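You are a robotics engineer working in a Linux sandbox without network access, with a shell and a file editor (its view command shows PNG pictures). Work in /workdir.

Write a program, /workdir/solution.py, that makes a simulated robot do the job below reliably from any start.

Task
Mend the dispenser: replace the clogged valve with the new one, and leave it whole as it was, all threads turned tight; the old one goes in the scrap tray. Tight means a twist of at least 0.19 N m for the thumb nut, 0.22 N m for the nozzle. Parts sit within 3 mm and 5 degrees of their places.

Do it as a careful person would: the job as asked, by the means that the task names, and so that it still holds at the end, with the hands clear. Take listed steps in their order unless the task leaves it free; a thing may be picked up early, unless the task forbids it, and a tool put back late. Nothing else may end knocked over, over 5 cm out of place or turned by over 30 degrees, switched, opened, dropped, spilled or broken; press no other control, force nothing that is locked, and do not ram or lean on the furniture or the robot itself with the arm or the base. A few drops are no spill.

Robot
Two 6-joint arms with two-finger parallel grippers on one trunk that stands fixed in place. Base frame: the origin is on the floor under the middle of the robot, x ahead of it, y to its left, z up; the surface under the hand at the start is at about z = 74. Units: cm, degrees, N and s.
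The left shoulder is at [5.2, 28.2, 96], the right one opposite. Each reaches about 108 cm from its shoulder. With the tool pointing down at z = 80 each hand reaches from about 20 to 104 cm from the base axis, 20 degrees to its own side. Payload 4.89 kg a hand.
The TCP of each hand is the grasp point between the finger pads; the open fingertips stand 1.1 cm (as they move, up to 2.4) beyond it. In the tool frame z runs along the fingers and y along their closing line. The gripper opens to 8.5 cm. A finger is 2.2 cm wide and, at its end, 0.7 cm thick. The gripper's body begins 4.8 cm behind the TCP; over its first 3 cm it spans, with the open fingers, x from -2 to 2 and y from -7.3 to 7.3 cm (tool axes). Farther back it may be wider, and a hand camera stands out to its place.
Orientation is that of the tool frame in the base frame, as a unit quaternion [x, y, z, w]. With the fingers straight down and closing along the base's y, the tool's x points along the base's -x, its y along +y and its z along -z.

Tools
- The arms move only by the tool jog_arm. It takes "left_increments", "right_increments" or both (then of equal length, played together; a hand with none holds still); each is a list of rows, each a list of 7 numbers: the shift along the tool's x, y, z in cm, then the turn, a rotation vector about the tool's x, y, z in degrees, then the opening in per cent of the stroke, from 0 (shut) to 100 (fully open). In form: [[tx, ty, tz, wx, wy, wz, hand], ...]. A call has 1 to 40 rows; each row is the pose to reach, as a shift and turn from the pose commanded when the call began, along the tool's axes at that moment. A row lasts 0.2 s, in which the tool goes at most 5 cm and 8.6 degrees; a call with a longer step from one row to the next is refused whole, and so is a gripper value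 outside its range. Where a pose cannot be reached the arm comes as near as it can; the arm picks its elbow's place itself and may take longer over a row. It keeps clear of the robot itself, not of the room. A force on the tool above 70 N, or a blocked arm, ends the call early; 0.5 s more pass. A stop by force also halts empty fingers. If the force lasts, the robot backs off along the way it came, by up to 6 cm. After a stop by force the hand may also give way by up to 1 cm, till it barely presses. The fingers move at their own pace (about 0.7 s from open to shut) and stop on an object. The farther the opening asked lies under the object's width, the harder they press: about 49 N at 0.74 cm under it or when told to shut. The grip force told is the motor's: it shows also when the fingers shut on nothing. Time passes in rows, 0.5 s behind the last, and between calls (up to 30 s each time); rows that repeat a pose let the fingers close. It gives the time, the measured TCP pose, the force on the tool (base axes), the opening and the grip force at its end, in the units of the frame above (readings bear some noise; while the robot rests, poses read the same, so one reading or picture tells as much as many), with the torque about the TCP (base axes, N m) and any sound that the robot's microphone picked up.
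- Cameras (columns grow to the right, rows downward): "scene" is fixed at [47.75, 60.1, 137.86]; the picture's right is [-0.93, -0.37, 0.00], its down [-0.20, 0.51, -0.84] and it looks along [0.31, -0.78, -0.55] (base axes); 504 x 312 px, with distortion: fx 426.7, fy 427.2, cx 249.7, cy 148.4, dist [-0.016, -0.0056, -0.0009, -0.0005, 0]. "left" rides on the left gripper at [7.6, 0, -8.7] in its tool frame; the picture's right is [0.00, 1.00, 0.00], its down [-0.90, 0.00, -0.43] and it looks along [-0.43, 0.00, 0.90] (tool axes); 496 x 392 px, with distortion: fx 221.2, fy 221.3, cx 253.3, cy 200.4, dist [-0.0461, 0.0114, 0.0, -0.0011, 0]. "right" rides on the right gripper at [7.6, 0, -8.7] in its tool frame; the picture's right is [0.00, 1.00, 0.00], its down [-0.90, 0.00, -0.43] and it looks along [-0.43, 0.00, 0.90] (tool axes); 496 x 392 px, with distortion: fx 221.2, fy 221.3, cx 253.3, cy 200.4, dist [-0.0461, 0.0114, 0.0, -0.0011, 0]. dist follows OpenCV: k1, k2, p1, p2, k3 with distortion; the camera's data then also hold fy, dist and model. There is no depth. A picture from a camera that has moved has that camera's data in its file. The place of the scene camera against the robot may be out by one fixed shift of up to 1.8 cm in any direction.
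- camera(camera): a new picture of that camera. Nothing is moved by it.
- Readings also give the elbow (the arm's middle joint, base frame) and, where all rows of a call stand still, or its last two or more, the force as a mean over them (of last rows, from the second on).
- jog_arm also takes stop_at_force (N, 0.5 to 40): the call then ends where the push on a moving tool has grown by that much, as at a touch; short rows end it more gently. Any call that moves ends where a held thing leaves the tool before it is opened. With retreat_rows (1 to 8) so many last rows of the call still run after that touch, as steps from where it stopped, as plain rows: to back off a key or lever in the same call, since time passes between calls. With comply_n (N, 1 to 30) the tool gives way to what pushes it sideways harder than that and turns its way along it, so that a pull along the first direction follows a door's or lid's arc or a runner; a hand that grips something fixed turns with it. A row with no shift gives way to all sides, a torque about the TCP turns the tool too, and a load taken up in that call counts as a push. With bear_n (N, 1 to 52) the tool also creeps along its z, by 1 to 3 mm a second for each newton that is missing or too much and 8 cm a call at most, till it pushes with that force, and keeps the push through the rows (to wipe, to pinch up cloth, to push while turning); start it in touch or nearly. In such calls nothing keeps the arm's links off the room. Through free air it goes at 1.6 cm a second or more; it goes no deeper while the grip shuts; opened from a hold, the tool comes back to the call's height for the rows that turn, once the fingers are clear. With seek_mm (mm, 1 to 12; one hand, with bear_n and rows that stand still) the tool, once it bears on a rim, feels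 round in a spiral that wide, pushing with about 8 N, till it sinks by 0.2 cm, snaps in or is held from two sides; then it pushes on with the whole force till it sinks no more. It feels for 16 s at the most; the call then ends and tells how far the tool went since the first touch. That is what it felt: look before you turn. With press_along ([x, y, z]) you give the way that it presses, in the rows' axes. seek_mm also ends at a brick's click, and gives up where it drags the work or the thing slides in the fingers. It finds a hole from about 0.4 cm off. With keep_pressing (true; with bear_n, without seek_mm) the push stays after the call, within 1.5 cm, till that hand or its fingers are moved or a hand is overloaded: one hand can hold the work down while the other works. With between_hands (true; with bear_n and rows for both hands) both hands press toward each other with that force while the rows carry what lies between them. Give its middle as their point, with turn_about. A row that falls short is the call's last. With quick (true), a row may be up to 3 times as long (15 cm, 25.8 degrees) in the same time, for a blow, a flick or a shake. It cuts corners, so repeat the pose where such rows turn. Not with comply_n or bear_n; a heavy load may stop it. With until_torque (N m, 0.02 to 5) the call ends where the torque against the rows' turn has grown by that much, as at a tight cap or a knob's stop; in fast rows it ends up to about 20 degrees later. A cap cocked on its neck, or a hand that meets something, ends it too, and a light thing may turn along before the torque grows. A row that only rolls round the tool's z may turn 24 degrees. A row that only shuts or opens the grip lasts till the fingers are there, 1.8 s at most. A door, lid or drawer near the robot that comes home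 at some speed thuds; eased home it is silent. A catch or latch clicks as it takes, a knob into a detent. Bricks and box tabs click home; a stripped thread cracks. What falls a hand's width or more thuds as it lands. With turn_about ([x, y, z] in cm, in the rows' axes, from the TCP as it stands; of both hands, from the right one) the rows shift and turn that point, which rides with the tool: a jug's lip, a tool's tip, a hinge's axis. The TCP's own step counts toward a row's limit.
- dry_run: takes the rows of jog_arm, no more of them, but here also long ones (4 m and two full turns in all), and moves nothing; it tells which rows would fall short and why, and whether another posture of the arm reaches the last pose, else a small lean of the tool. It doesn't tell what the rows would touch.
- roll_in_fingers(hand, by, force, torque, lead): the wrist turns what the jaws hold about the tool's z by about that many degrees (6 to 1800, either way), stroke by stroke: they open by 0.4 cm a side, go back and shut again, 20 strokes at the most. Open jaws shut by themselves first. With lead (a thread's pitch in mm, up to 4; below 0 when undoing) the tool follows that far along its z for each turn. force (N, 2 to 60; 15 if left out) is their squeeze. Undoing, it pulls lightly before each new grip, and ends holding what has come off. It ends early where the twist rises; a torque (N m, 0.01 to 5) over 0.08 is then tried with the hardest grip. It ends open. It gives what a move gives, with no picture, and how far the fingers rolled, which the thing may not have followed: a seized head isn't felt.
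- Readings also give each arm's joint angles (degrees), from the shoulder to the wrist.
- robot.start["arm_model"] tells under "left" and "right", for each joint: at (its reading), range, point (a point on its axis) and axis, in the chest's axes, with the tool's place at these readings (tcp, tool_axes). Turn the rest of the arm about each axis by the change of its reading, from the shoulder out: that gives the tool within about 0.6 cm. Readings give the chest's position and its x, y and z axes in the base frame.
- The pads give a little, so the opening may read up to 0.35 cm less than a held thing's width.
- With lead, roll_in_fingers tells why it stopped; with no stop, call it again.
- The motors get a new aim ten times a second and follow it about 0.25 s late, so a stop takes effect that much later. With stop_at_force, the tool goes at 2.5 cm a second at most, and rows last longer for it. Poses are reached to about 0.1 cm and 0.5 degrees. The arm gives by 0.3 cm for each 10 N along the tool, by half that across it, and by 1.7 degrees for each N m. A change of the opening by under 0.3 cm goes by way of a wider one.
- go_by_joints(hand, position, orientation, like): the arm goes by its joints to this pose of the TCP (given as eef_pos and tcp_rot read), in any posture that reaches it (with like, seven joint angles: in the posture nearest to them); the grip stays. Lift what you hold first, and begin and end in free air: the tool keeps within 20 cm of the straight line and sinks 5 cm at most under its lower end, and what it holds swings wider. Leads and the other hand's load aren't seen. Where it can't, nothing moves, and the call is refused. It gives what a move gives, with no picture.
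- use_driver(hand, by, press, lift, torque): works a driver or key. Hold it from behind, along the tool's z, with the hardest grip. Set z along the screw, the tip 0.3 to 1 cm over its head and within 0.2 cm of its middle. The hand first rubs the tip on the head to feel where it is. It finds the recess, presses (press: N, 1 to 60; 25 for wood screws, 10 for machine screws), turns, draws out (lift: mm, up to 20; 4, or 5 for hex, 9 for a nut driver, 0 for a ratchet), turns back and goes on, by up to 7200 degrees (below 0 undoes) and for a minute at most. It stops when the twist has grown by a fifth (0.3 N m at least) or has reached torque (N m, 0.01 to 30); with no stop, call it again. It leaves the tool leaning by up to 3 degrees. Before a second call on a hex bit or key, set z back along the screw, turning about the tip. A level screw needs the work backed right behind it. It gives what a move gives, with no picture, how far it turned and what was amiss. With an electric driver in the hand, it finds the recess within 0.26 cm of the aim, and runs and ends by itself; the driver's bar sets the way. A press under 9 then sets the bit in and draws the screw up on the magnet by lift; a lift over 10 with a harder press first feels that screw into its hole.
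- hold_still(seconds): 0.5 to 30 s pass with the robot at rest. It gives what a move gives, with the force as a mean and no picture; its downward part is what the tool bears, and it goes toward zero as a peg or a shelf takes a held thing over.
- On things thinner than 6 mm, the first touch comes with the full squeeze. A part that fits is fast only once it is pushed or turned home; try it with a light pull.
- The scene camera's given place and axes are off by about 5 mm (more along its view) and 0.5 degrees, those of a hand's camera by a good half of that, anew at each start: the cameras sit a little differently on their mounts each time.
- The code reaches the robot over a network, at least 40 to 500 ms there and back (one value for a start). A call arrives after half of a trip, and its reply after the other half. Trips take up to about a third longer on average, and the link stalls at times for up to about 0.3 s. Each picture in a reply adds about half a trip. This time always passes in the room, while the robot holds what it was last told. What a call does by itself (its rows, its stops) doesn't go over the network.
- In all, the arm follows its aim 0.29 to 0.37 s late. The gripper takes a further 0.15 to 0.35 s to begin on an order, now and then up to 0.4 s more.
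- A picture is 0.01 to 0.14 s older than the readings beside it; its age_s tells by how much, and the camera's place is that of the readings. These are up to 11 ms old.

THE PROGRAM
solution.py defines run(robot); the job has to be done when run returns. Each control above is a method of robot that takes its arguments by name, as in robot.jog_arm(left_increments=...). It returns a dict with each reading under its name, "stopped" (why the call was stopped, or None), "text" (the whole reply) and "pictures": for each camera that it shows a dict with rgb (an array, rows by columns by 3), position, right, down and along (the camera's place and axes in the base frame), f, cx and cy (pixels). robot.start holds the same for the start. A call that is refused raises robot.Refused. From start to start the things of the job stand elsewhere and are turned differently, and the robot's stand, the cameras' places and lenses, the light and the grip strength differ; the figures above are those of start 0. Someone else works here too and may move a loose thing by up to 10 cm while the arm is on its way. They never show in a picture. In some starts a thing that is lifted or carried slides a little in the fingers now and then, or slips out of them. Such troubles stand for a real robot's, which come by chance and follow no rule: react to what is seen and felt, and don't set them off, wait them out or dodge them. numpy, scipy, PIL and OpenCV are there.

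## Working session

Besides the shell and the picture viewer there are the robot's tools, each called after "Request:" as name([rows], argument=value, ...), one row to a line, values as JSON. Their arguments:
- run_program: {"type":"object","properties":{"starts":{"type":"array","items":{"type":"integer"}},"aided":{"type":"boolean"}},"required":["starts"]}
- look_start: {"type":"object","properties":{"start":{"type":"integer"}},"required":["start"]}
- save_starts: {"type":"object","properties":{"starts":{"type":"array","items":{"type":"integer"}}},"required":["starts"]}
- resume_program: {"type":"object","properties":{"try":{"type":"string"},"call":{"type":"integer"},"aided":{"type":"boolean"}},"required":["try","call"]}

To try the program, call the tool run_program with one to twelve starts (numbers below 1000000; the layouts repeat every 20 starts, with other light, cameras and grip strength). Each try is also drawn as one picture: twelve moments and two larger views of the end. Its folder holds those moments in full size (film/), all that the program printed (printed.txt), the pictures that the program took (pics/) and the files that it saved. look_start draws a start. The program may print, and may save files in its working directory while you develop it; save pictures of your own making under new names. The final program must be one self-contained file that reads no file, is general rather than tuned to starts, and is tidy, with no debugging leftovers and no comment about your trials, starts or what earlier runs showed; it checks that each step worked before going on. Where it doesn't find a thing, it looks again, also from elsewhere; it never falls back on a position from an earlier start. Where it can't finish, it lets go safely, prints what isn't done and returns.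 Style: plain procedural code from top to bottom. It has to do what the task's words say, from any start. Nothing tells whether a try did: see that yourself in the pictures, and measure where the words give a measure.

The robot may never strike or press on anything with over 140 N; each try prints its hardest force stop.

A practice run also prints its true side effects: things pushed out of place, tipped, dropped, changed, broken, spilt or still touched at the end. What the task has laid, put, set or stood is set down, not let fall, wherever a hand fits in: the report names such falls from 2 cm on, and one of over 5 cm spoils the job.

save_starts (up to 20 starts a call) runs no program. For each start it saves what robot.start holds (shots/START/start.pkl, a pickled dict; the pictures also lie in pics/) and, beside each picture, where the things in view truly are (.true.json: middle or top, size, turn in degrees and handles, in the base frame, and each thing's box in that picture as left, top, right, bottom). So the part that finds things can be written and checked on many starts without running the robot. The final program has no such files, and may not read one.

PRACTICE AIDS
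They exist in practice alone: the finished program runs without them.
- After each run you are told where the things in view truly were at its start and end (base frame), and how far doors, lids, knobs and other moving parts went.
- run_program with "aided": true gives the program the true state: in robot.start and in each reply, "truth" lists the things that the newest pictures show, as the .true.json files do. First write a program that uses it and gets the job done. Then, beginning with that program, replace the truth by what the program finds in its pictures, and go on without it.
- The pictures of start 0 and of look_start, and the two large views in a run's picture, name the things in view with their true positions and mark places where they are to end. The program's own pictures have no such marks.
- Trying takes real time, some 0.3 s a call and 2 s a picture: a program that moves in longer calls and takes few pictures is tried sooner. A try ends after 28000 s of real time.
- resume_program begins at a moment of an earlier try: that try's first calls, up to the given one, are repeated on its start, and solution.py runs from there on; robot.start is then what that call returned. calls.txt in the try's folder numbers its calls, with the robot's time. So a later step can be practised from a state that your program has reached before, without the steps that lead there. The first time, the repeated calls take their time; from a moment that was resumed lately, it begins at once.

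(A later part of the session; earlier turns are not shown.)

View /tmp/m210.png

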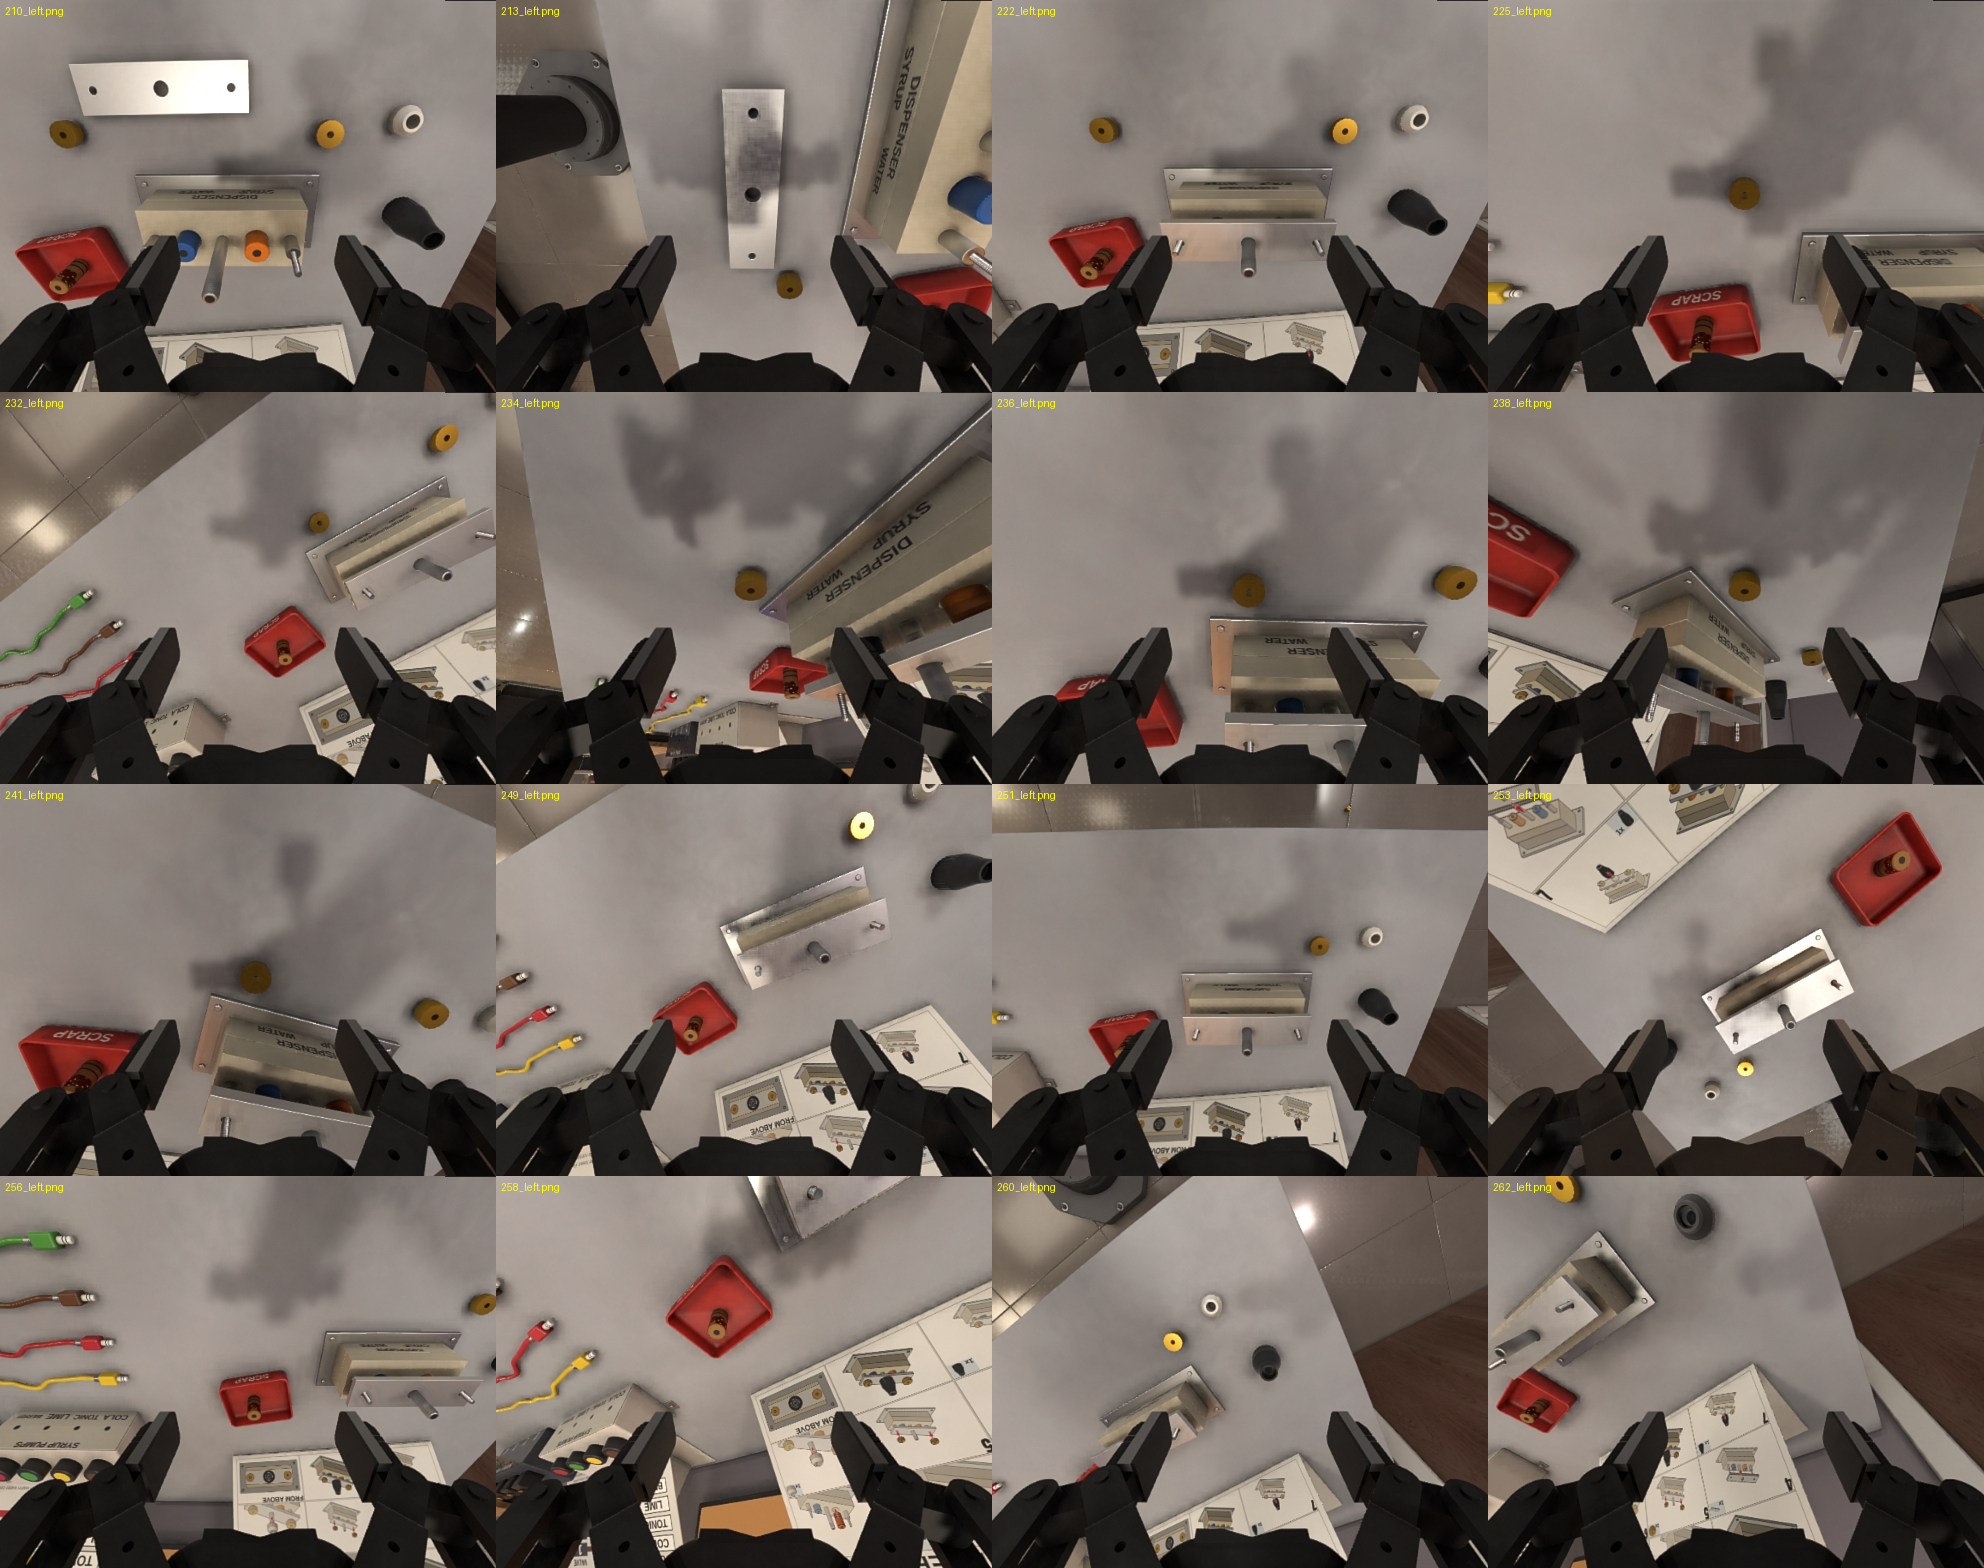

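```bash
cd /workdir && cp solution.py dev/sol_026.py && cat > solution.py <<'E'
def run(robot):
    print('\n'.join(l for l in robot.start['text'].split('\n') if not l.startswith(('right', 'chest'))))
    print([(t['name'], t['centre'], t.get('tilt')) for t in robot.start.get('truth', []) if 'nut' in t['name']])
    for _ in range(6):
        r = robot.hold_still(seconds=0.5)
        print(r['t'], [(t['name'], t['centre'], t.get('tilt')) for t in r.get('truth', []) if 'nut' in t['name']], [l for l in r['text'].split('\n') if not l.startswith(('right', 'chest', 'left', 't:'))])
E
```

```text
(no output)
```

Request:
resume_program(try="026_start210", call=204, aided=true)

```text
start 210: the program ran to its end; ended at 595 s after 6 calls; force stops 0; side effects: none; picture: runs/027_start210/film.png
truly, at the start (base frame, cm): new valve middle [74.4, 18.0, 76.1], turned 9.0 degrees; clamp plate middle [78.0, 5.0, 82.0], turned -90.0 degrees; thumb nut middle [78.0, 11.4, 83.1], turned -90.0 degrees; thumb nut middle [78.0, -1.4, 83.1], turned -90.0 degrees; nozzle middle [78.0, 5.0, 85.3], turned -90.0 degrees; scrap top [85.0, -14.7, 74.4], turned -78.0 degrees; green plug middle [61.5, -38.1, 74.9], turned 0.0 degrees; brown plug middle [68.0, -38.1, 74.9], turned 0.0 degrees; red plug middle [74.5, -38.1, 74.9], turned 0.0 degrees; yellow plug middle [81.0, -38.1, 74.9], turned 0.0 degrees; scrap tray middle [85.0, -14.7, 75.4], turned -78.0 degrees
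truly, at the end (base frame, cm): water valve middle [78.0, 1.8, 79.5], turned -90.0 degrees; new valve middle [78.0, 8.2, 79.5], turned 10.0 degrees; clamp plate middle [65.9, -0.5, 74.4], turned -90.0 degrees; diffuser middle [67.6, 22.6, 74.9], turned -90.0 degrees; thumb nut middle [68.5, 15.8, 74.7], turned 56.0 degrees; thumb nut middle [61.4, -15.8, 74.7], turned 54.0 degrees; nozzle middle [78.0, 25.2, 76.9], turned -173.0 degrees; clogged valve middle [85.9, -15.4, 76.5], turned -28.0 degrees; scrap top [85.0, -14.7, 74.4], turned -78.0 degrees; scrap tray middle [85.0, -14.7, 75.4], turned -78.0 degrees; leaflet middle [109.4, 1.8, 87.3], turned -84.0 degrees; yellow plug middle [81.0, -38.1, 74.9], turned 0.0 degrees; red plug middle [74.5, -38.1, 74.9], turned 0.0 degrees; brown plug middle [68.0, -38.1, 74.9], turned 0.0 degrees; green plug middle [61.5, -38.1, 74.9], turned 0.0 degrees
t: 587.7
left_eef_pos: [77.98, -1.43, 92.77]
left_tcp_rot: [-0.149, 0.989, 0.003, -0.003]
left_wrist_force: [0.2, 0.1, 0.1]
left_ft_torque: [0.01, 0.0, -0.03]
left_finger_gap: 0.0
left_finger_force: 27.2
left_joint angles: [22.0, 53.6, 0.0, 42.5, 95.7, 90.1, 39.0]
left_elbow: [37.43, 28.55, 120.98]
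left joints allow a turn about the tool's z of: [210.0, -130.0]
[('thumb nut', [68.5, 15.8, 74.7], 0), ('thumb nut', [61.4, -15.8, 74.7], 0)]
588.9 [('thumb nut', [68.5, 15.8, 74.7], 0), ('thumb nut', [61.4, -15.8, 74.7], 0)] []
590.1 [('thumb nut', [68.5, 15.8, 74.7], 0), ('thumb nut', [61.4, -15.8, 74.7], 0)] []
591.3 [('thumb nut', [68.5, 15.8, 74.7], 0), ('thumb nut', [61.4, -15.8, 74.7], 0)] []
592.5 [('thumb nut', [68.5, 15.8, 74.7], 0), ('thumb nut', [61.4, -15.8, 74.7], 0)] []
593.7 [('thumb nut', [68.5, 15.8, 74.7], 0), ('thumb nut', [61.4, -15.8, 74.7], 0)] []
594.9 [('thumb nut', [68.5, 15.8, 74.7], 0), ('thumb nut', [61.4, -15.8, 74.7], 0)] []
```

Request:
resume_program(try="026_start210", call=204, aided=false)

```text
start 210: the program ran to its end; ended at 595 s after 6 calls; force stops 0; side effects: none; picture: runs/028_start210/film.png
truly, at the start (base frame, cm): new valve middle [74.4, 18.0, 76.1], turned 9.0 degrees; clamp plate middle [78.0, 5.0, 82.0], turned -90.0 degrees; thumb nut middle [78.0, 11.4, 83.1], turned -90.0 degrees; thumb nut middle [78.0, -1.4, 83.1], turned -90.0 degrees; nozzle middle [78.0, 5.0, 85.3], turned -90.0 degrees; scrap top [85.0, -14.7, 74.4], turned -78.0 degrees; green plug middle [61.5, -38.1, 74.9], turned 0.0 degrees; brown plug middle [68.0, -38.1, 74.9], turned 0.0 degrees; red plug middle [74.5, -38.1, 74.9], turned 0.0 degrees; yellow plug middle [81.0, -38.1, 74.9], turned 0.0 degrees; scrap tray middle [85.0, -14.7, 75.4], turned -78.0 degrees
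truly, at the end (base frame, cm): water valve middle [78.0, 1.8, 79.5], turned -90.0 degrees; new valve middle [78.0, 8.2, 79.5], turned 10.0 degrees; clamp plate middle [65.9, -0.5, 74.4], turned -90.0 degrees; diffuser middle [67.6, 22.6, 74.9], turned -90.0 degrees; thumb nut middle [68.5, 15.8, 74.7], turned 56.0 degrees; thumb nut middle [61.4, -15.8, 74.7], turned 54.0 degrees; nozzle middle [78.0, 25.2, 76.9], turned -173.0 degrees; clogged valve middle [85.9, -15.4, 76.5], turned -28.0 degrees; scrap top [85.0, -14.7, 74.4], turned -78.0 degrees; scrap tray middle [85.0, -14.7, 75.4], turned -78.0 degrees; leaflet middle [109.4, 1.8, 87.3], turned -84.0 degrees; yellow plug middle [81.0, -38.1, 74.9], turned 0.0 degrees; red plug middle [74.5, -38.1, 74.9], turned 0.0 degrees; brown plug middle [68.0, -38.1, 74.9], turned 0.0 degrees; green plug middle [61.5, -38.1, 74.9], turned 0.0 degrees
t: 587.7
left_eef_pos: [77.98, -1.43, 92.77]
left_tcp_rot: [-0.149, 0.989, 0.003, -0.003]
left_wrist_force: [0.2, 0.1, 0.1]
left_ft_torque: [0.01, 0.0, -0.03]
left_finger_gap: 0.0
left_finger_force: 27.2
left_joint angles: [22.0, 53.6, 0.0, 42.5, 95.7, 90.1, 39.0]
left_elbow: [37.43, 28.55, 120.98]
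left joints allow a turn about the tool's z of: [210.0, -130.0]
[]
588.9 [] []
590.1 [] []
591.3 [] []
592.5 [] []
593.7 [] []
594.9 [] []
```

```bash
cd /workdir && cp dev/sol.py solution.py && cat dev/ev.sh; ls runs | sed 's/_start.*//' | uniq -c | tr '\n' ' '; echo; for f in $(grep -l "left the tool\|slipped" runs/0{0,1}*/log.txt runs/02[01]*/log.txt 2>/dev/null); do d=$(dirname $f); if ! grep -q "def fall\|ODDS" $d/solution.py; then echo "== $d"; grep -B2 -A0 "MISHAP it slipped" $f | cut -c1-230; grep -A30 "MISHAP it slipped" $f | grep -m2 "IDENT" | cut -c1-200; fi; done
```

```text
#!/bin/bash
# events of runs
for s in "$@"; do echo == $s; grep -E "DROP|MISHAP|IDENT|UNFIN|MOVED|CRASH|SEATED False|GRIP.*(False|down [1-9][0-9])" runs/$s/log.txt | grep -v -E "IDENT scrap tray" | sed -E 's/ +/ /g; s/\[ /[/g; s/([0-9]\.[0-9])[0-9]([] ] ?[-0-9])/\1\2/g; s/\| [a-z ]+/| /; s/MISHAP it slipped out of the fingers/slip/' | cut -c1-120; done
      1 002       1 003       1 004       4 005       1 006       1 007       1 008       1 009       1 010       1 011       2 012       2 013      12 014       1 015       1 016       2 017       2 018      12 019      12 020       6 021       2 022       6 023      12 024       8 025      12 026       1 027       1 028 
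== runs/009_start15
== runs/013_start7
== runs/014_start0
== runs/014_start10
== runs/014_start12
== runs/014_start2
== runs/014_start8
== runs/014_start9
== runs/019_start17
133 set_fingers<pick 350.6 [53.09 28.14 76.92] y-268 l-20 j7 103 F [0.6, -0.2, 0.7] g 2.69   
134 travel<lower_and_release<set_aside 356.9 [55.58 20.96 80.65] y-53 l49 j7 -24 F [0.1, 0.4, -0.3] g 0.0 STOP row 28 : the held thing left the tool; the co  INHAND [-4.59  1.45  1.42] t90
   MISHAP it slipped out of the fingers
   IDENT diffuser [ 57.16  21.17  75.5  -26.63  88.55] 0.77 | diffuser [57.2, 21.2, 75.4] y-116.0 t90
   IDENT diffuser [ 57.28  21.11  75.49 -26.02  80.01] 0.76 | diffuser [57.2, 21.2, 75.4] y-116.0 t90
== runs/019_start9
173 set_fingers<pick 550.0 [ 56.62 -18.11  76.71] y0 l0 j7 40 F [0.1, -0.1, 0.7] g 2.62   
174 travel<fit 553.0 [65.52 -8.97 87.63] y0 l-0 j7 31 F [0.1, -0.6, 0.7] g 0.03 STOP row 11 : the held thing left the tool; the co  INHAND [ 4.42  1.98 10.99] t180
   MISHAP it slipped out of the fingers
--
432 set_fingers<pick 1442.7 [67.91 -6.39 85.36] y11 l-0 j7 39 F [-0.3, 0.0, 0.4] g 2.55   
433 travel<fit 1444.5 [67.94 -6.3  87.97] y11 l-0 j7 39 F [0.7, 0.2, -0.6] g 0.0 STOP row 5 : the held thing left the tool; the com  INHAND [-0.03 -0.1   2.93] t0
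   MISHAP it slipped out of the fingers
   IDENT thumb nut [ 61.07  -7.05  74.35 194.25   0.  ] 1.16 | thumb nut [61.1, -7.0, 74.7] y-42.0 t180
   IDENT thumb nut [ 56.81 -24.22  75.29 410.51  90.14] 0.85 | thumb nut [56.8, -24.2, 75.3] y-39.0 t90
== runs/021_start116
282 feel<pick 906.7 [51.41 -3.47 77.18] y0 l-0 j7 33 F [-0.3, 0.1, -0.1] T -0.02 g 2.71   INHAND [ 0.21 -0.03  0.06] t0
283 travel<fit 909.9 [60.02 -4.8  89.78] y0 l-0 j7 30 F [-1.2, 0.6, -0.3] T 0.0 g 0.0 STOP row 12 : the held thing left the tool; the co ['heard: thud'] INHAND [34.8  19.19 75.35] t153
   MISHAP it slipped out of the fingers
   IDENT diffuser [63.34 -5.05 83.77 -5.18 90.  ] 0.23 | None
   IDENT diffuser [ 80.35   5.07  75.44 256.37  90.  ] 0.35 | None
```

```bash
cd /workdir && cmp solution.py runs/026_start200/solution.py && echo same
```

```text
same
```

Request:
run_program(starts=[212,213,214,215,216,217,218,219,220,221,222,223])

```text
start 212: the program ran to its end; ended at 990 s after 305 calls; force stops 0; side effects: none; picture: runs/029_start212/film.png
truly, at the start (base frame, cm): water valve middle [58.0, -3.2, 79.5], turned -90.0 degrees; new valve middle [80.6, 19.4, 76.1], turned -111.0 degrees; clamp plate middle [58.0, 0.0, 82.0], turned -90.0 degrees; thumb nut middle [58.0, 6.4, 83.1], turned -90.0 degrees; thumb nut middle [58.0, -6.4, 83.1], turned -90.0 degrees; nozzle middle [58.0, 0.0, 85.3], turned -90.0 degrees; clogged valve middle [58.0, 3.2, 79.5], turned -90.0 degrees; scrap top [59.0, -18.3, 74.4], turned -103.0 degrees; scrap tray middle [59.0, -18.3, 75.4], turned -103.0 degrees; brown plug middle [48.0, -43.1, 74.9], turned 0.0 degrees; red plug middle [54.5, -43.1, 74.9], turned 0.0 degrees; green plug middle [41.5, -43.1, 74.9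], turned 0.0 degrees; yellow plug middle [61.0, -43.1, 74.9], turned 0.0 degrees
truly, at the end (base frame, cm): water valve middle [58.0, -3.2, 79.5], turned -90.0 degrees; new valve middle [58.0, 3.3, 79.5], turned -126.0 degrees; clamp plate middle [58.0, 0.1, 82.0], turned -89.0 degrees; thumb nut middle [58.0, 6.4, 83.1], turned 163.0 degrees; thumb nut middle [58.0, -6.4, 83.1], turned 155.0 degrees; nozzle middle [58.0, 0.0, 85.3], turned -68.0 degrees; clogged valve middle [59.0, -18.2, 76.5], turned -25.0 degrees; scrap top [59.0, -18.3, 74.4], turned -103.0 degrees; scrap tray middle [59.0, -18.3, 75.4], turned -103.0 degrees; leaflet middle [81.3, -7.8, 87.3], turned -89.0 degrees; green plug middle [41.5, -43.1, 74.9], turned 0.0 degrees; brown plug middle [48.0, -43.1, 74.9], turned 0.0 degrees; red plug middle [54.5, -43.1, 74.9], turned 0.0 degrees
The valve is replaced, and the dispenser is whole and tight.

start 213: the program ran to its end; ended at 943 s after 297 calls; force stops 0; side effects: none; picture: runs/029_start213/film.png
truly, at the start (base frame, cm): new valve middle [50.4, 16.0, 76.1], turned 115.0 degrees; clamp plate middle [58.0, 5.0, 82.0], turned -90.0 degrees; thumb nut middle [58.0, 11.4, 83.1], turned -90.0 degrees; thumb nut middle [58.0, -1.4, 83.1], turned -90.0 degrees; nozzle middle [58.0, 5.0, 85.3], turned -90.0 degrees; scrap top [58.5, -15.1, 74.4], turned -57.0 degrees; yellow plug middle [61.0, -38.1, 74.9], turned 0.0 degrees; red plug middle [54.5, -38.1, 74.9], turned 0.0 degrees; scrap tray middle [58.5, -15.1, 75.4], turned -57.0 degrees; leaflet middle [86.9, 8.0, 87.3], turned -84.0 degrees; brown plug middle [48.0, -38.1, 74.9], turned 0.0 degrees; green plug middle [41.5, -38.1, 74.9], turned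 0.0 degrees
truly, at the end (base frame, cm): clamp plate middle [58.1, 5.1, 82.0], turned -90.0 degrees; thumb nut middle [58.0, 11.4, 83.1], turned -177.0 degrees; thumb nut middle [58.0, -1.4, 83.1], turned 171.0 degrees; nozzle middle [58.0, 5.0, 85.3], turned -46.0 degrees; clogged valve middle [58.5, -15.1, 76.5], turned -39.0 degrees; scrap top [58.5, -15.1, 74.4], turned -57.0 degrees; scrap tray middle [58.5, -15.1, 75.4], turned -57.0 degrees; leaflet middle [86.9, 8.0, 87.3], turned -84.0 degrees; green plug middle [41.5, -38.1, 74.9], turned 0.0 degrees; brown plug middle [48.0, -38.1, 74.9], turned 0.0 degrees
The valve is replaced, and the dispenser is whole and tight.

start 214: the program ran to its end; ended at 898 s after 275 calls; force stops 0; side effects: none; picture: runs/029_start214/film.png
truly, at the start (base frame, cm): water valve middle [63.0, -3.2, 79.5], turned -90.0 degrees; new valve middle [74.8, -12.1, 76.1], turned -89.0 degrees; clamp plate middle [63.0, 0.0, 82.0], turned -90.0 degrees; thumb nut middle [63.0, 6.4, 83.1], turned -90.0 degrees; thumb nut middle [63.0, -6.4, 83.1], turned -90.0 degrees; nozzle middle [63.0, 0.0, 85.3], turned -90.0 degrees; clogged valve middle [63.0, 3.2, 79.5], turned -90.0 degrees; scrap top [66.5, -24.9, 74.4], turned -108.0 degrees; scrap tray middle [66.5, -24.9, 75.4], turned -108.0 degrees; red plug middle [59.5, -43.1, 74.9], turned 0.0 degrees; yellow plug middle [66.0, -43.1, 74.9], turned 0.0 degrees; brown plug middle [53.0, -43.1, 74.9], turned 0.0 degrees; green plug middle [46.5, -43.1, 74.9], turned 0.0 degrees; leaflet middle [90.3, 7.9, 87.3], turned -86.0 degrees
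truly, at the end (base frame, cm): water valve middle [63.0, -3.2, 79.5], turned -90.0 degrees; new valve middle [63.0, 3.2, 79.5], turned -89.0 degrees; clamp plate middle [63.0, 0.0, 82.0], turned -90.0 degrees; thumb nut middle [63.0, 6.4, 83.1], turned 137.0 degrees; thumb nut middle [63.0, -6.4, 83.1], turned 160.0 degrees; nozzle middle [63.0, 0.0, 85.3], turned -46.0 degrees; clogged valve middle [66.7, -25.0, 76.5], turned -41.0 degrees; scrap top [66.5, -24.9, 74.4], turned -108.0 degrees; scrap tray middle [66.5, -24.9, 75.4], turned -108.0 degrees; leaflet middle [90.3, 7.9, 87.3], turned -86.0 degrees; green plug middle [46.5, -43.1, 74.9], turned 0.0 degrees; brown plug middle [53.0, -43.1, 74.9], turned 0.0 degrees
The valve is replaced, and the dispenser is whole and tight.

start 215: the program ran to its end; ended at 1161 s after 393 calls; force stops 0; side effects: none; picture: runs/029_start215/film.png
truly, at the start (base frame, cm): new valve middle [65.2, 20.6, 76.1], turned -40.0 degrees; clamp plate middle [58.0, 5.0, 82.0], turned -90.0 degrees; thumb nut middle [58.0, 11.4, 83.1], turned -90.0 degrees; thumb nut middle [58.0, -1.4, 83.1], turned -90.0 degrees; nozzle middle [58.0, 5.0, 85.3], turned -90.0 degrees; scrap top [57.8, -17.3, 74.4], turned -90.0 degrees; scrap tray middle [57.8, -17.3, 75.4], turned -90.0 degrees; leaflet middle [84.0, -5.4, 87.3], turned -81.0 degrees; yellow plug middle [61.0, -38.1, 74.9], turned 0.0 degrees; red plug middle [54.5, -38.1, 74.9], turned 0.0 degrees
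truly, at the end (base frame, cm): clamp plate middle [58.0, 5.0, 82.0], turned -90.0 degrees; thumb nut middle [58.0, 11.4, 83.1], turned 79.0 degrees; thumb nut middle [58.0, -1.4, 83.1], turned -26.0 degrees; nozzle middle [58.0, 5.0, 85.3], turned -46.0 degrees; clogged valve middle [57.8, -17.6, 76.5], turned -41.0 degrees; scrap top [57.8, -17.3, 74.4], turned -90.0 degrees; scrap tray middle [57.8, -17.3, 75.4], turned -90.0 degrees; leaflet middle [84.0, -5.4, 87.3], turned -81.0 degrees; green plug middle [41.5, -38.1, 74.9], turned 0.0 degrees; brown plug middle [48.0, -38.1, 74.9], turned 0.0 degrees
The valve is replaced, and the dispenser is whole and tight.

start 216: the program ran to its end; ended at 877 s after 278 calls; force stops 0; side effects: none; picture: runs/029_start216/film.png
truly, at the start (base frame, cm): new valve middle [72.9, 18.8, 76.1], turned 133.0 degrees; clamp plate middle [63.0, -5.0, 82.0], turned -90.0 degrees; thumb nut middle [63.0, 1.4, 83.1], turned -90.0 degrees; thumb nut middle [63.0, -11.4, 83.1], turned -90.0 degrees; nozzle middle [63.0, -5.0, 85.3], turned -90.0 degrees; scrap top [71.9, -29.6, 74.4], turned -97.0 degrees; yellow plug middle [66.0, -48.1, 74.9], turned 0.0 degrees; red plug middle [59.5, -48.1, 74.9], turned 0.0 degrees; scrap tray middle [71.9, -29.6, 75.4], turned -97.0 degrees; brown plug middle [53.0, -48.1, 74.9], turned 0.0 degrees; green plug middle [46.5, -48.1, 74.9], turned 0.0 degrees
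truly, at the end (base frame, cm): clamp plate middle [63.0, -5.0, 82.0], turned -90.0 degrees; thumb nut middle [63.0, 1.4, 83.1], turned 177.0 degrees; thumb nut middle [63.0, -11.4, 83.1], turned 158.0 degrees; nozzle middle [63.0, -5.0, 85.3], turned -80.0 degrees; clogged valve middle [72.5, -30.2, 76.5], turned -27.0 degrees; scrap top [71.9, -29.6, 74.4], turned -97.0 degrees; leaflet middle [89.8, -13.7, 87.3], turned -88.0 degrees; scrap tray middle [71.9, -29.6, 75.4], turned -97.0 degrees; green plug middle [46.5, -48.1, 74.9], turned 0.0 degrees; brown plug middle [53.0, -48.1, 74.9], turned 0.0 degrees; red plug middle [59.5, -48.1, 74.9], turned 0.0 degrees
The valve is replaced, and the dispenser is whole and tight.

start 217: the program ran to its end; ended at 921 s after 280 calls; force stops 0; side effects: none; picture: runs/029_start217/film.png
truly, at the start (base frame, cm): new valve middle [76.9, 20.8, 76.1], turned 95.0 degrees; clamp plate middle [68.0, 5.0, 82.0], turned -90.0 degrees; thumb nut middle [68.0, 11.4, 83.1], turned -90.0 degrees; thumb nut middle [68.0, -1.4, 83.1], turned -90.0 degrees; nozzle middle [68.0, 5.0, 85.3], turned -90.0 degrees; scrap top [66.1, -15.9, 74.4], turned -102.0 degrees; scrap tray middle [66.1, -15.9, 75.4], turned -102.0 degrees; green plug middle [51.5, -38.1, 74.9], turned 0.0 degrees; brown plug middle [58.0, -38.1, 74.9], turned 0.0 degrees; red plug middle [64.5, -38.1, 74.9], turned 0.0 degrees; yellow plug middle [71.0, -38.1, 74.9], turned 0.0 degrees
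truly, at the end (base frame, cm): clamp plate middle [68.0, 5.0, 82.0], turned -90.0 degrees; thumb nut middle [68.0, 11.4, 83.1], turned 155.0 degrees; thumb nut middle [68.0, -1.4, 83.1], turned 168.0 degrees; nozzle middle [68.0, 5.0, 85.3], turned -43.0 degrees; clogged valve middle [66.1, -15.8, 76.5], turned -36.0 degrees; scrap top [66.1, -15.9, 74.4], turned -102.0 degrees; scrap tray middle [66.1, -15.9, 75.4], turned -102.0 degrees; leaflet middle [97.0, 8.8, 87.3], turned -102.0 degrees
The valve is replaced, and the dispenser is whole and tight.

start 218: the program ran to its end; ended at 904 s after 284 calls; force stops 0; side effects: none; picture: runs/029_start218/film.png
truly, at the start (base frame, cm): new valve middle [72.3, 0.3, 76.1], turned 65.0 degrees; clamp plate middle [73.0, 15.0, 82.0], turned -90.0 degrees; thumb nut middle [73.0, 21.4, 83.1], turned -90.0 degrees; thumb nut middle [73.0, 8.6, 83.1], turned -90.0 degrees; nozzle middle [73.0, 15.0, 85.3], turned -90.0 degrees; scrap top [85.6, -5.6, 74.4], turned -97.0 degrees; green plug middle [56.5, -28.1, 74.9], turned 0.0 degrees; brown plug middle [63.0, -28.1, 74.9], turned 0.0 degrees; red plug middle [69.5, -28.1, 74.9], turned 0.0 degrees; yellow plug middle [76.0, -28.1, 74.9], turned 0.0 degrees
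truly, at the end (base frame, cm): clamp plate middle [73.1, 15.1, 82.0], turned -90.0 degrees; thumb nut middle [73.0, 21.4, 83.1], turned -149.0 degrees; thumb nut middle [73.0, 8.6, 83.1], turned -158.0 degrees; nozzle middle [73.0, 15.0, 85.3], turned -64.0 degrees; clogged valve middle [86.3, -5.6, 76.5], turned -23.0 degrees; scrap top [85.6, -5.6, 74.4], turned -97.0 degrees; scrap tray middle [85.6, -5.6, 75.4], turned -97.0 degrees; leaflet middle [103.4, 13.8, 87.3], turned -89.0 degrees
The valve is replaced, and the dispenser is whole and tight.

start 219: the program ran to its end; ended at 918 s after 282 calls; force stops 0; side effects: none; picture: runs/029_start219/film.png
truly, at the start (base frame, cm): new valve middle [78.3, 18.2, 76.1], turned -172.0 degrees; clamp plate middle [68.0, 10.0, 82.0], turned -90.0 degrees; thumb nut middle [68.0, 16.4, 83.1], turned -90.0 degrees; thumb nut middle [68.0, 3.6, 83.1], turned -90.0 degrees; nozzle middle [68.0, 10.0, 85.3], turned -90.0 degrees; scrap top [71.4, -9.1, 74.4], turned -152.0 degrees; green plug middle [51.5, -33.1, 74.9], turned 0.0 degrees; brown plug middle [58.0, -33.1, 74.9], turned 0.0 degrees; scrap tray middle [71.4, -9.1, 75.4], turned -152.0 degrees; red plug middle [64.5, -33.1, 74.9], turned 0.0 degrees; yellow plug middle [71.0, -33.1, 74.9], turned 0.0 degrees
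truly, at the end (base frame, cm): clamp plate middle [68.0, 10.0, 82.0], turned -91.0 degrees; thumb nut middle [68.0, 16.4, 83.1], turned 87.0 degrees; thumb nut middle [68.0, 3.6, 83.1], turned -165.0 degrees; nozzle middle [68.0, 10.0, 85.3], turned -55.0 degrees; clogged valve middle [71.4, -9.1, 76.5], turned -29.0 degrees; scrap top [71.4, -9.1, 74.4], turned -152.0 degrees; scrap tray middle [71.4, -9.1, 75.4], turned -152.0 degrees; leaflet middle [93.2, 13.0, 87.3], turned -92.0 degrees
The valve is replaced, and the dispenser is whole and tight.

start 220: the program ran to its end; ended at 863 s after 291 calls; force stops 0; side effects: none; picture: runs/029_start220/film.png
truly, at the start (base frame, cm): new valve middle [93.3, 17.0, 76.1], turned 40.0 degrees; clamp plate middle [73.0, 0.0, 82.0], turned -90.0 degrees; thumb nut middle [73.0, 6.4, 83.1], turned -90.0 degrees; thumb nut middle [73.0, -6.4, 83.1], turned -90.0 degrees; nozzle middle [73.0, 0.0, 85.3], turned -90.0 degrees; scrap top [82.8, -15.6, 74.4], turned -55.0 degrees
truly, at the end (base frame, cm): clamp plate middle [72.9, 0.0, 82.0], turned -90.0 degrees; thumb nut middle [73.0, 6.4, 83.1], turned 94.0 degrees; thumb nut middle [73.0, -6.4, 83.1], turned 169.0 degrees; nozzle middle [73.0, 0.0, 85.3], turned -44.0 degrees; clogged valve middle [83.7, -16.5, 76.5], turned -31.0 degrees; scrap top [82.8, -15.6, 74.4], turned -55.0 degrees; scrap tray middle [82.8, -15.6, 75.4], turned -55.0 degrees; leaflet middle [104.1, -10.1, 87.3], turned -99.0 degrees; green plug middle [56.5, -43.1, 74.9], turned 0.0 degrees
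The valve is replaced, and the dispenser is whole and tight.

start 221: the program ran to its end; ended at 857 s after 281 calls; force stops 0; side effects: none; picture: runs/029_start221/film.png
truly, at the start (base frame, cm): new valve middle [73.2, 25.3, 76.1], turned -159.0 degrees; clamp plate middle [73.0, 5.0, 82.0], turned -90.0 degrees; thumb nut middle [73.0, 11.4, 83.1], turned -90.0 degrees; thumb nut middle [73.0, -1.4, 83.1], turned -90.0 degrees; nozzle middle [73.0, 5.0, 85.3], turned -90.0 degrees; scrap top [85.1, -6.3, 74.4], turned -124.0 degrees; brown plug middle [63.0, -38.1, 74.9], turned 0.0 degrees; green plug middle [56.5, -38.1, 74.9], turned 0.0 degrees; red plug middle [69.5, -38.1, 74.9], turned 0.0 degrees; yellow plug middle [76.0, -38.1, 74.9], turned 0.0 degrees; scrap tray middle [85.1, -6.3, 75.4], turned -124.0 degrees
truly, at the end (base frame, cm): clamp plate middle [73.0, 5.0, 82.0], turned -90.0 degrees; thumb nut middle [73.0, 11.4, 83.1], turned -154.0 degrees; thumb nut middle [73.0, -1.4, 83.1], turned 174.0 degrees; nozzle middle [73.0, 5.0, 85.3], turned -58.0 degrees; clogged valve middle [85.4, -6.5, 76.5], turned -12.0 degrees; scrap top [85.1, -6.3, 74.4], turned -124.0 degrees; scrap tray middle [85.1, -6.3, 75.4], turned -124.0 degrees; leaflet middle [105.3, -7.4, 87.3], turned -88.0 degrees
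The valve is replaced, and the dispenser is whole and tight.

start 222: the program ran to its end; ended at 916 s after 278 calls; force stops 0; side effects: none; picture: runs/029_start222/film.png
truly, at the start (base frame, cm): new valve middle [73.7, 30.2, 76.1], turned -32.0 degrees; clamp plate middle [68.0, 10.0, 82.0], turned -90.0 degrees; thumb nut middle [68.0, 16.4, 83.1], turned -90.0 degrees; thumb nut middle [68.0, 3.6, 83.1], turned -90.0 degrees; nozzle middle [68.0, 10.0, 85.3], turned -90.0 degrees; scrap top [62.4, -7.9, 74.4], turned -110.0 degrees; scrap tray middle [62.4, -7.9, 75.4], turned -110.0 degrees; brown plug middle [58.0, -33.1, 74.9], turned 0.0 degrees; green plug middle [51.5, -33.1, 74.9], turned 0.0 degrees; red plug middle [64.5, -33.1, 74.9], turned 0.0 degrees
truly, at the end (base frame, cm): clamp plate middle [68.1, 10.0, 82.0], turned -90.0 degrees; thumb nut middle [68.0, 16.4, 83.1], turned 162.0 degrees; thumb nut middle [68.0, 3.6, 83.1], turned -179.0 degrees; nozzle middle [68.0, 10.0, 85.3], turned -39.0 degrees; clogged valve middle [62.7, -7.9, 76.5], turned -34.0 degrees; scrap top [62.4, -7.9, 74.4], turned -110.0 degrees; scrap tray middle [62.4, -7.9, 75.4], turned -110.0 degrees; leaflet middle [96.9, -1.1, 87.3], turned -81.0 degrees
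The valve is replaced, and the dispenser is whole and tight.

start 223: the program ran to its end; ended at 870 s after 296 calls; force stops 0; side effects: none; picture: runs/029_start223/film.png
truly, at the start (base frame, cm): water valve middle [73.0, -3.2, 79.5], turned -90.0 degrees; new valve middle [72.5, 14.6, 76.1], turned -50.0 degrees; clamp plate middle [73.0, 0.0, 82.0], turned -90.0 degrees; thumb nut middle [73.0, 6.4, 83.1], turned -90.0 degrees; thumb nut middle [73.0, -6.4, 83.1], turned -90.0 degrees; nozzle middle [73.0, 0.0, 85.3], turned -90.0 degrees; clogged valve middle [73.0, 3.2, 79.5], turned -90.0 degrees; scrap top [79.6, -22.0, 74.4], turned -73.0 degrees; brown plug middle [63.0, -43.1, 74.9], turned 0.0 degrees; green plug middle [56.5, -43.1, 74.9], turned 0.0 degrees; red plug middle [69.5, -43.1, 74.9], turned 0.0 degrees; scrap tray middle [79.6, -22.0, 75.4], turned -73.0 degrees; yellow plug middle [76.0, -43.1, 74.9], turned 0.0 degrees
truly, at the end (base frame, cm): water valve middle [73.0, -3.2, 79.5], turned -90.0 degrees; new valve middle [73.0, 3.2, 79.5], turned -54.0 degrees; clamp plate middle [73.0, -0.1, 82.0], turned -90.0 degrees; thumb nut middle [73.0, 6.4, 83.1], turned -161.0 degrees; thumb nut middle [73.0, -6.4, 83.1], turned 152.0 degrees; nozzle middle [73.0, 0.0, 85.3], turned -77.0 degrees; clogged valve middle [80.6, -22.6, 76.5], turned -33.0 degrees; scrap top [79.7, -22.0, 74.4], turned -73.0 degrees; scrap tray middle [79.7, -22.0, 75.4], turned -73.0 degrees; leaflet middle [100.0, 5.7, 87.3], turned -86.0 degrees; green plug middle [56.5, -43.1, 74.9], turned 0.0 degrees
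The valve is replaced, and the dispenser is whole and tight.
```

```bash
cd /workdir && grep -h -E "TWIST|TIGHT" runs/024_*/log.txt runs/023_*/log.txt runs/021_*/log.txt 2>/dev/null | paste -sd' ' | sed 's/TIGHT \([a-z ]*\[[^]]*\] y[-0-9.]* t[0-9]*\)/TIGHT \1\n/g' | sed -E 's/ +/ /g' | grep nut | cut -c1-200 | head -60
python3 - <<'E'
from PIL import Image, ImageDraw
import glob
ds=sorted(glob.glob('runs/029_*'))
W=Image.new('RGB',(496*4,392*3))
for i,d in enumerate(ds):
    f=sorted(glob.glob(d+'/pics/*_left.png'))[-1]
    im=Image.open(f).convert('RGB'); ImageDraw.Draw(im).text((5,5),d[-8:],fill=(255,255,0))
    W.paste(im,(496*(i%4),392*(i//4)))
W.save('/tmp/end029.png')
fs=sorted(glob.glob('runs/029_start215/pics/*_left.png'))[17:]
print(len(fs))
W=Image.new('RGB',(248*8,196*((len(fs)+7)//8)))
for i,f in enumerate(fs):
    im=Image.open(f).convert('RGB').resize((248,196),Image.LANCZOS); ImageDraw.Draw(im).text((5,5),f[-12:-9],fill=(255,255,0))
    W.paste(im,(248*(i%8),196*(i//8)))
W.save('/tmp/m215.png')
E
```

```text
 TWIST True thumb nut T 0.36 grip 37 TIGHT thumb nut [73.0, -6.4, 83.1] y175.0 t0
 TWIST True thumb nut T 0.28 grip 37 TIGHT thumb nut [73.0, 6.4, 83.1] y170.0 t0
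 TWIST True thumb nut T 0.37 grip 39 TIGHT thumb nut [73.0, -1.4, 83.1] y164.0 t0
 TWIST True thumb nut T 0.38 grip 39 TIGHT thumb nut [73.0, 11.4, 83.1] y40.0 t0
 TWIST True thumb nut T 0.33 grip 39 TIGHT thumb nut [73.0, 3.6, 83.1] y-176.0 t0
 TWIST True thumb nut T 0.37 grip 39 TIGHT thumb nut [73.0, 16.4, 83.1] y121.0 t0
 TWIST True thumb nut T 0.38 grip 45 TIGHT thumb nut [78.0, 3.6, 83.1] y172.0 t0
 TWIST True thumb nut T 0.40 grip 45 TIGHT thumb nut [78.0, 16.4, 83.1] y163.0 t0
 TWIST True thumb nut T 0.33 grip 39 TIGHT thumb nut [68.0, -1.4, 83.1] y-167.0 t0
 TWIST True thumb nut T 0.38 grip 39 TIGHT thumb nut [68.0, 11.4, 83.1] y-157.0 t0
 TWIST True thumb nut T 0.36 grip 44 TIGHT thumb nut [68.0, -6.4, 83.1] y171.0 t0
 TWIST True thumb nut T 0.40 grip 45 TIGHT thumb nut [68.0, 6.4, 83.1] y168.0 t0
 TWIST True thumb nut T 0.33 grip 35 TIGHT thumb nut [68.0, 3.6, 83.1] y180.0 t0
 TWIST True thumb nut T 0.30 grip 35 TIGHT thumb nut [68.0, 16.4, 83.1] y168.0 t0
 TWIST True thumb nut T 0.36 grip 45 TIGHT thumb nut [68.0, -6.4, 83.1] y-59.0 t0
 TWIST True thumb nut T 0.37 grip 45 TIGHT thumb nut [68.0, 6.4, 83.1] y-163.0 t0
 TWIST True thumb nut T 0.30 grip 41 TIGHT thumb nut [78.0, -1.4, 83.1] y178.0 t0
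 TWIST True thumb nut T 0.34 grip 41 TIGHT thumb nut [78.0, 11.4, 83.1] y-137.0 t0
 TWIST True thumb nut T 0.38 grip 41 TIGHT thumb nut [63.0, -6.4, 83.1] y178.0 t0
 TWIST True thumb nut T 0.38 grip 41 TIGHT thumb nut [63.0, 6.4, 83.1] y150.0 t0
 TIGHT thumb nut [58.0, -6.4, 83.1] y-177.0 t0
 TWIST thumb nut 0.05/0 0.03/0 0.23/0 0.25/-1 0.20/-1 0.20/-1 0.14/-2 0.20/-2 0.17/-2 0.25/-3 0.23/-3 0.15/-4 0.15/-4 0.24/-4 0.29/-5 0.18/-5 TIGHT thumb nut [58.0, 6.4, 83.1] y179.0 t0
 TWIST thumb nut 0.09/0 0.16/0 0.09/0 0.20/-1 0.12/-1 0.14/-1 0.18/-1 0.19/-2 0.29/-2 0.10/-2 0.18/-3 0.14/-3 0.23/-4 0.16/-4 0.18/-4 0.12/-5 TIGHT nozzle [58.0, 0.0, 85.3] y-49.0 t0
 TWIST nozzle -0.20/0 0.00/0 -0.03/0 0.19/0 0.21/0 0.30/0 0.25/0 0.31/0 0.30/0 0.25/-1 0.25/-1 0.19/-1 0.24/-1 0.24/-2 0.52/-2 0.47/-2 TIGHT thumb nut [58.0, -1.4, 83.1] y175.0 t0
 TWIST thumb nut 0.10/0 0.06/0 0.18/0 0.18/0 0.27/-1 0.13/-1 0.25/-1 0.24/-2 0.20/-2 0.16/-2 0.24/-2 0.25/-3 0.10/-3 0.27/-4 0.10/-4 0.30/-4 TIGHT thumb nut [58.0, 11.4, 83.1] y-174.0 t0
 TWIST thumb nut 0.02/0 0.14/0 0.16/0 0.17/-1 0.15/-1 0.12/-1 0.23/-2 0.16/-2 0.23/-3 0.09/-3 0.25/-3 0.18/-4 0.22/-4 0.26/-4 0.19/-5 0.28/-5 TIGHT nozzle [58.0, 5.0, 85.3] y-42.0 t0
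 TWIST nozzle -0.06/0 0.17/0 0.14/0 0.28/0 0.30/-1 0.29/-1 0.28/-1 0.23/-1 0.33/-1 0.27/-2 0.27/-2 0.29/-2 0.28/-2 0.61/-3 TIGHT thumb nut [63.0, -6.4, 83.1] y147.0 t0
 TWIST thumb nut -0.01/0 0.14/0 0.19/0 0.25/-1 0.13/-1 0.22/-1 0.17/-2 0.21/-2 0.21/-2 0.20/-3 0.23/-3 0.23/-3 0.23/-4 0.25/-4 0.28/-5 0.19/-5 TIGHT thumb nut [63.0, 6.4, 83.1] y-168.0 t0
 TWIST thumb nut 0.00/0 0.19/0 0.12/0 0.20/0 0.23/-1 0.14/-1 0.21/-1 0.19/-2 0.25/-2 0.16/-2 0.26/-3 0.23/-3 0.28/-3 0.20/-4 0.25/-4 0.28/-4 TIGHT nozzle [63.0, 0.0, 85.3] y-38.0 t0
 TWIST nozzle -0.07/0 -0.12/0 0.24/0 0.18/0 0.32/0 0.16/0 0.37/-1 0.25/-1 0.32/-1 0.33/-1 0.36/-2 0.35/-2 0.45/-2 0.52/-2 0.35/-3 0.55/-3 TIGHT thumb nut [58.0, -1.4, 83.1] y176.0 t0
 TWIST thumb nut 0.04/0 0.11/0 0.09/0 0.19/0 0.23/-1 0.14/-1 0.25/-1 0.15/-1 0.29/-2 0.23/-2 0.15/-2 0.19/-3 0.17/-3 0.13/-3 0.26/-4 0.26/-4 TIGHT thumb nut [58.0, 11.4, 83.1] y157.0 t0
 TWIST thumb nut 0.00/0 0.12/-1 0.18/-1 0.22/-1 0.20/-2 0.21/-2 0.22/-2 0.14/-3 0.28/-3 0.22/-3 0.19/-4 0.18/-4 0.20/-5 0.14/-5 0.23/-5 0.16/-5 TIGHT nozzle [58.0, 5.0, 85.3] y-42.0 t0
 TWIST nozzle -0.11/0 0.19/0 -0.02/0 0.19/0 0.13/0 0.20/0 0.27/0 0.20/-1 0.21/-1 0.22/-1 0.34/-1 0.26/-1 0.37/-2 0.31/-2 0.14/-2 0.47/-2 TIGHT thumb nut [63.0, -11.4, 83.1] y161.0 t0
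 TWIST thumb nut 0.08/0 0.02/0 0.07/0 0.23/-1 0.14/-1 0.16/-1 0.23/-2 0.19/-2 0.15/-2 0.25/-3 0.21/-3 0.25/-4 0.15/-4 0.29/-4 0.17/-5 0.21/-5 TIGHT thumb nut [63.0, 1.4, 83.1] y-165.0 t0
 TWIST thumb nut 0.03/1 0.10/0 0.18/0 0.15/0 0.15/-1 0.16/-1 0.15/-1 0.19/-2 0.12/-2 0.21/-2 0.17/-3 0.30/-3 0.16/-3 0.24/-4 0.14/-4 0.27/-4 TIGHT thumb nut [68.0, -1.4, 83.1] y175.0 t0
 TWIST thumb nut -0.01/0 0.07/0 0.10/0 0.06/-1 0.20/-1 0.17/-1 0.24/-2 0.20/-2 0.21/-2 0.10/-3 0.26/-3 0.16/-3 0.25/-4 0.23/-4 0.17/-4 0.16/-5 TIGHT thumb nut [68.0, 11.4, 83.1] y-127.0 t0
 TWIST thumb nut 0.02/0 0.08/0 0.17/0 0.25/-1 0.10/-1 0.26/-1 0.08/-2 0.16/-2 0.23/-2 0.24/-3 0.22/-3 0.25/-3 0.23/-4 0.15/-4 0.25/-5 0.19/-5 TIGHT nozzle [68.0, 5.0, 85.3] y-40.0 t0
57
```

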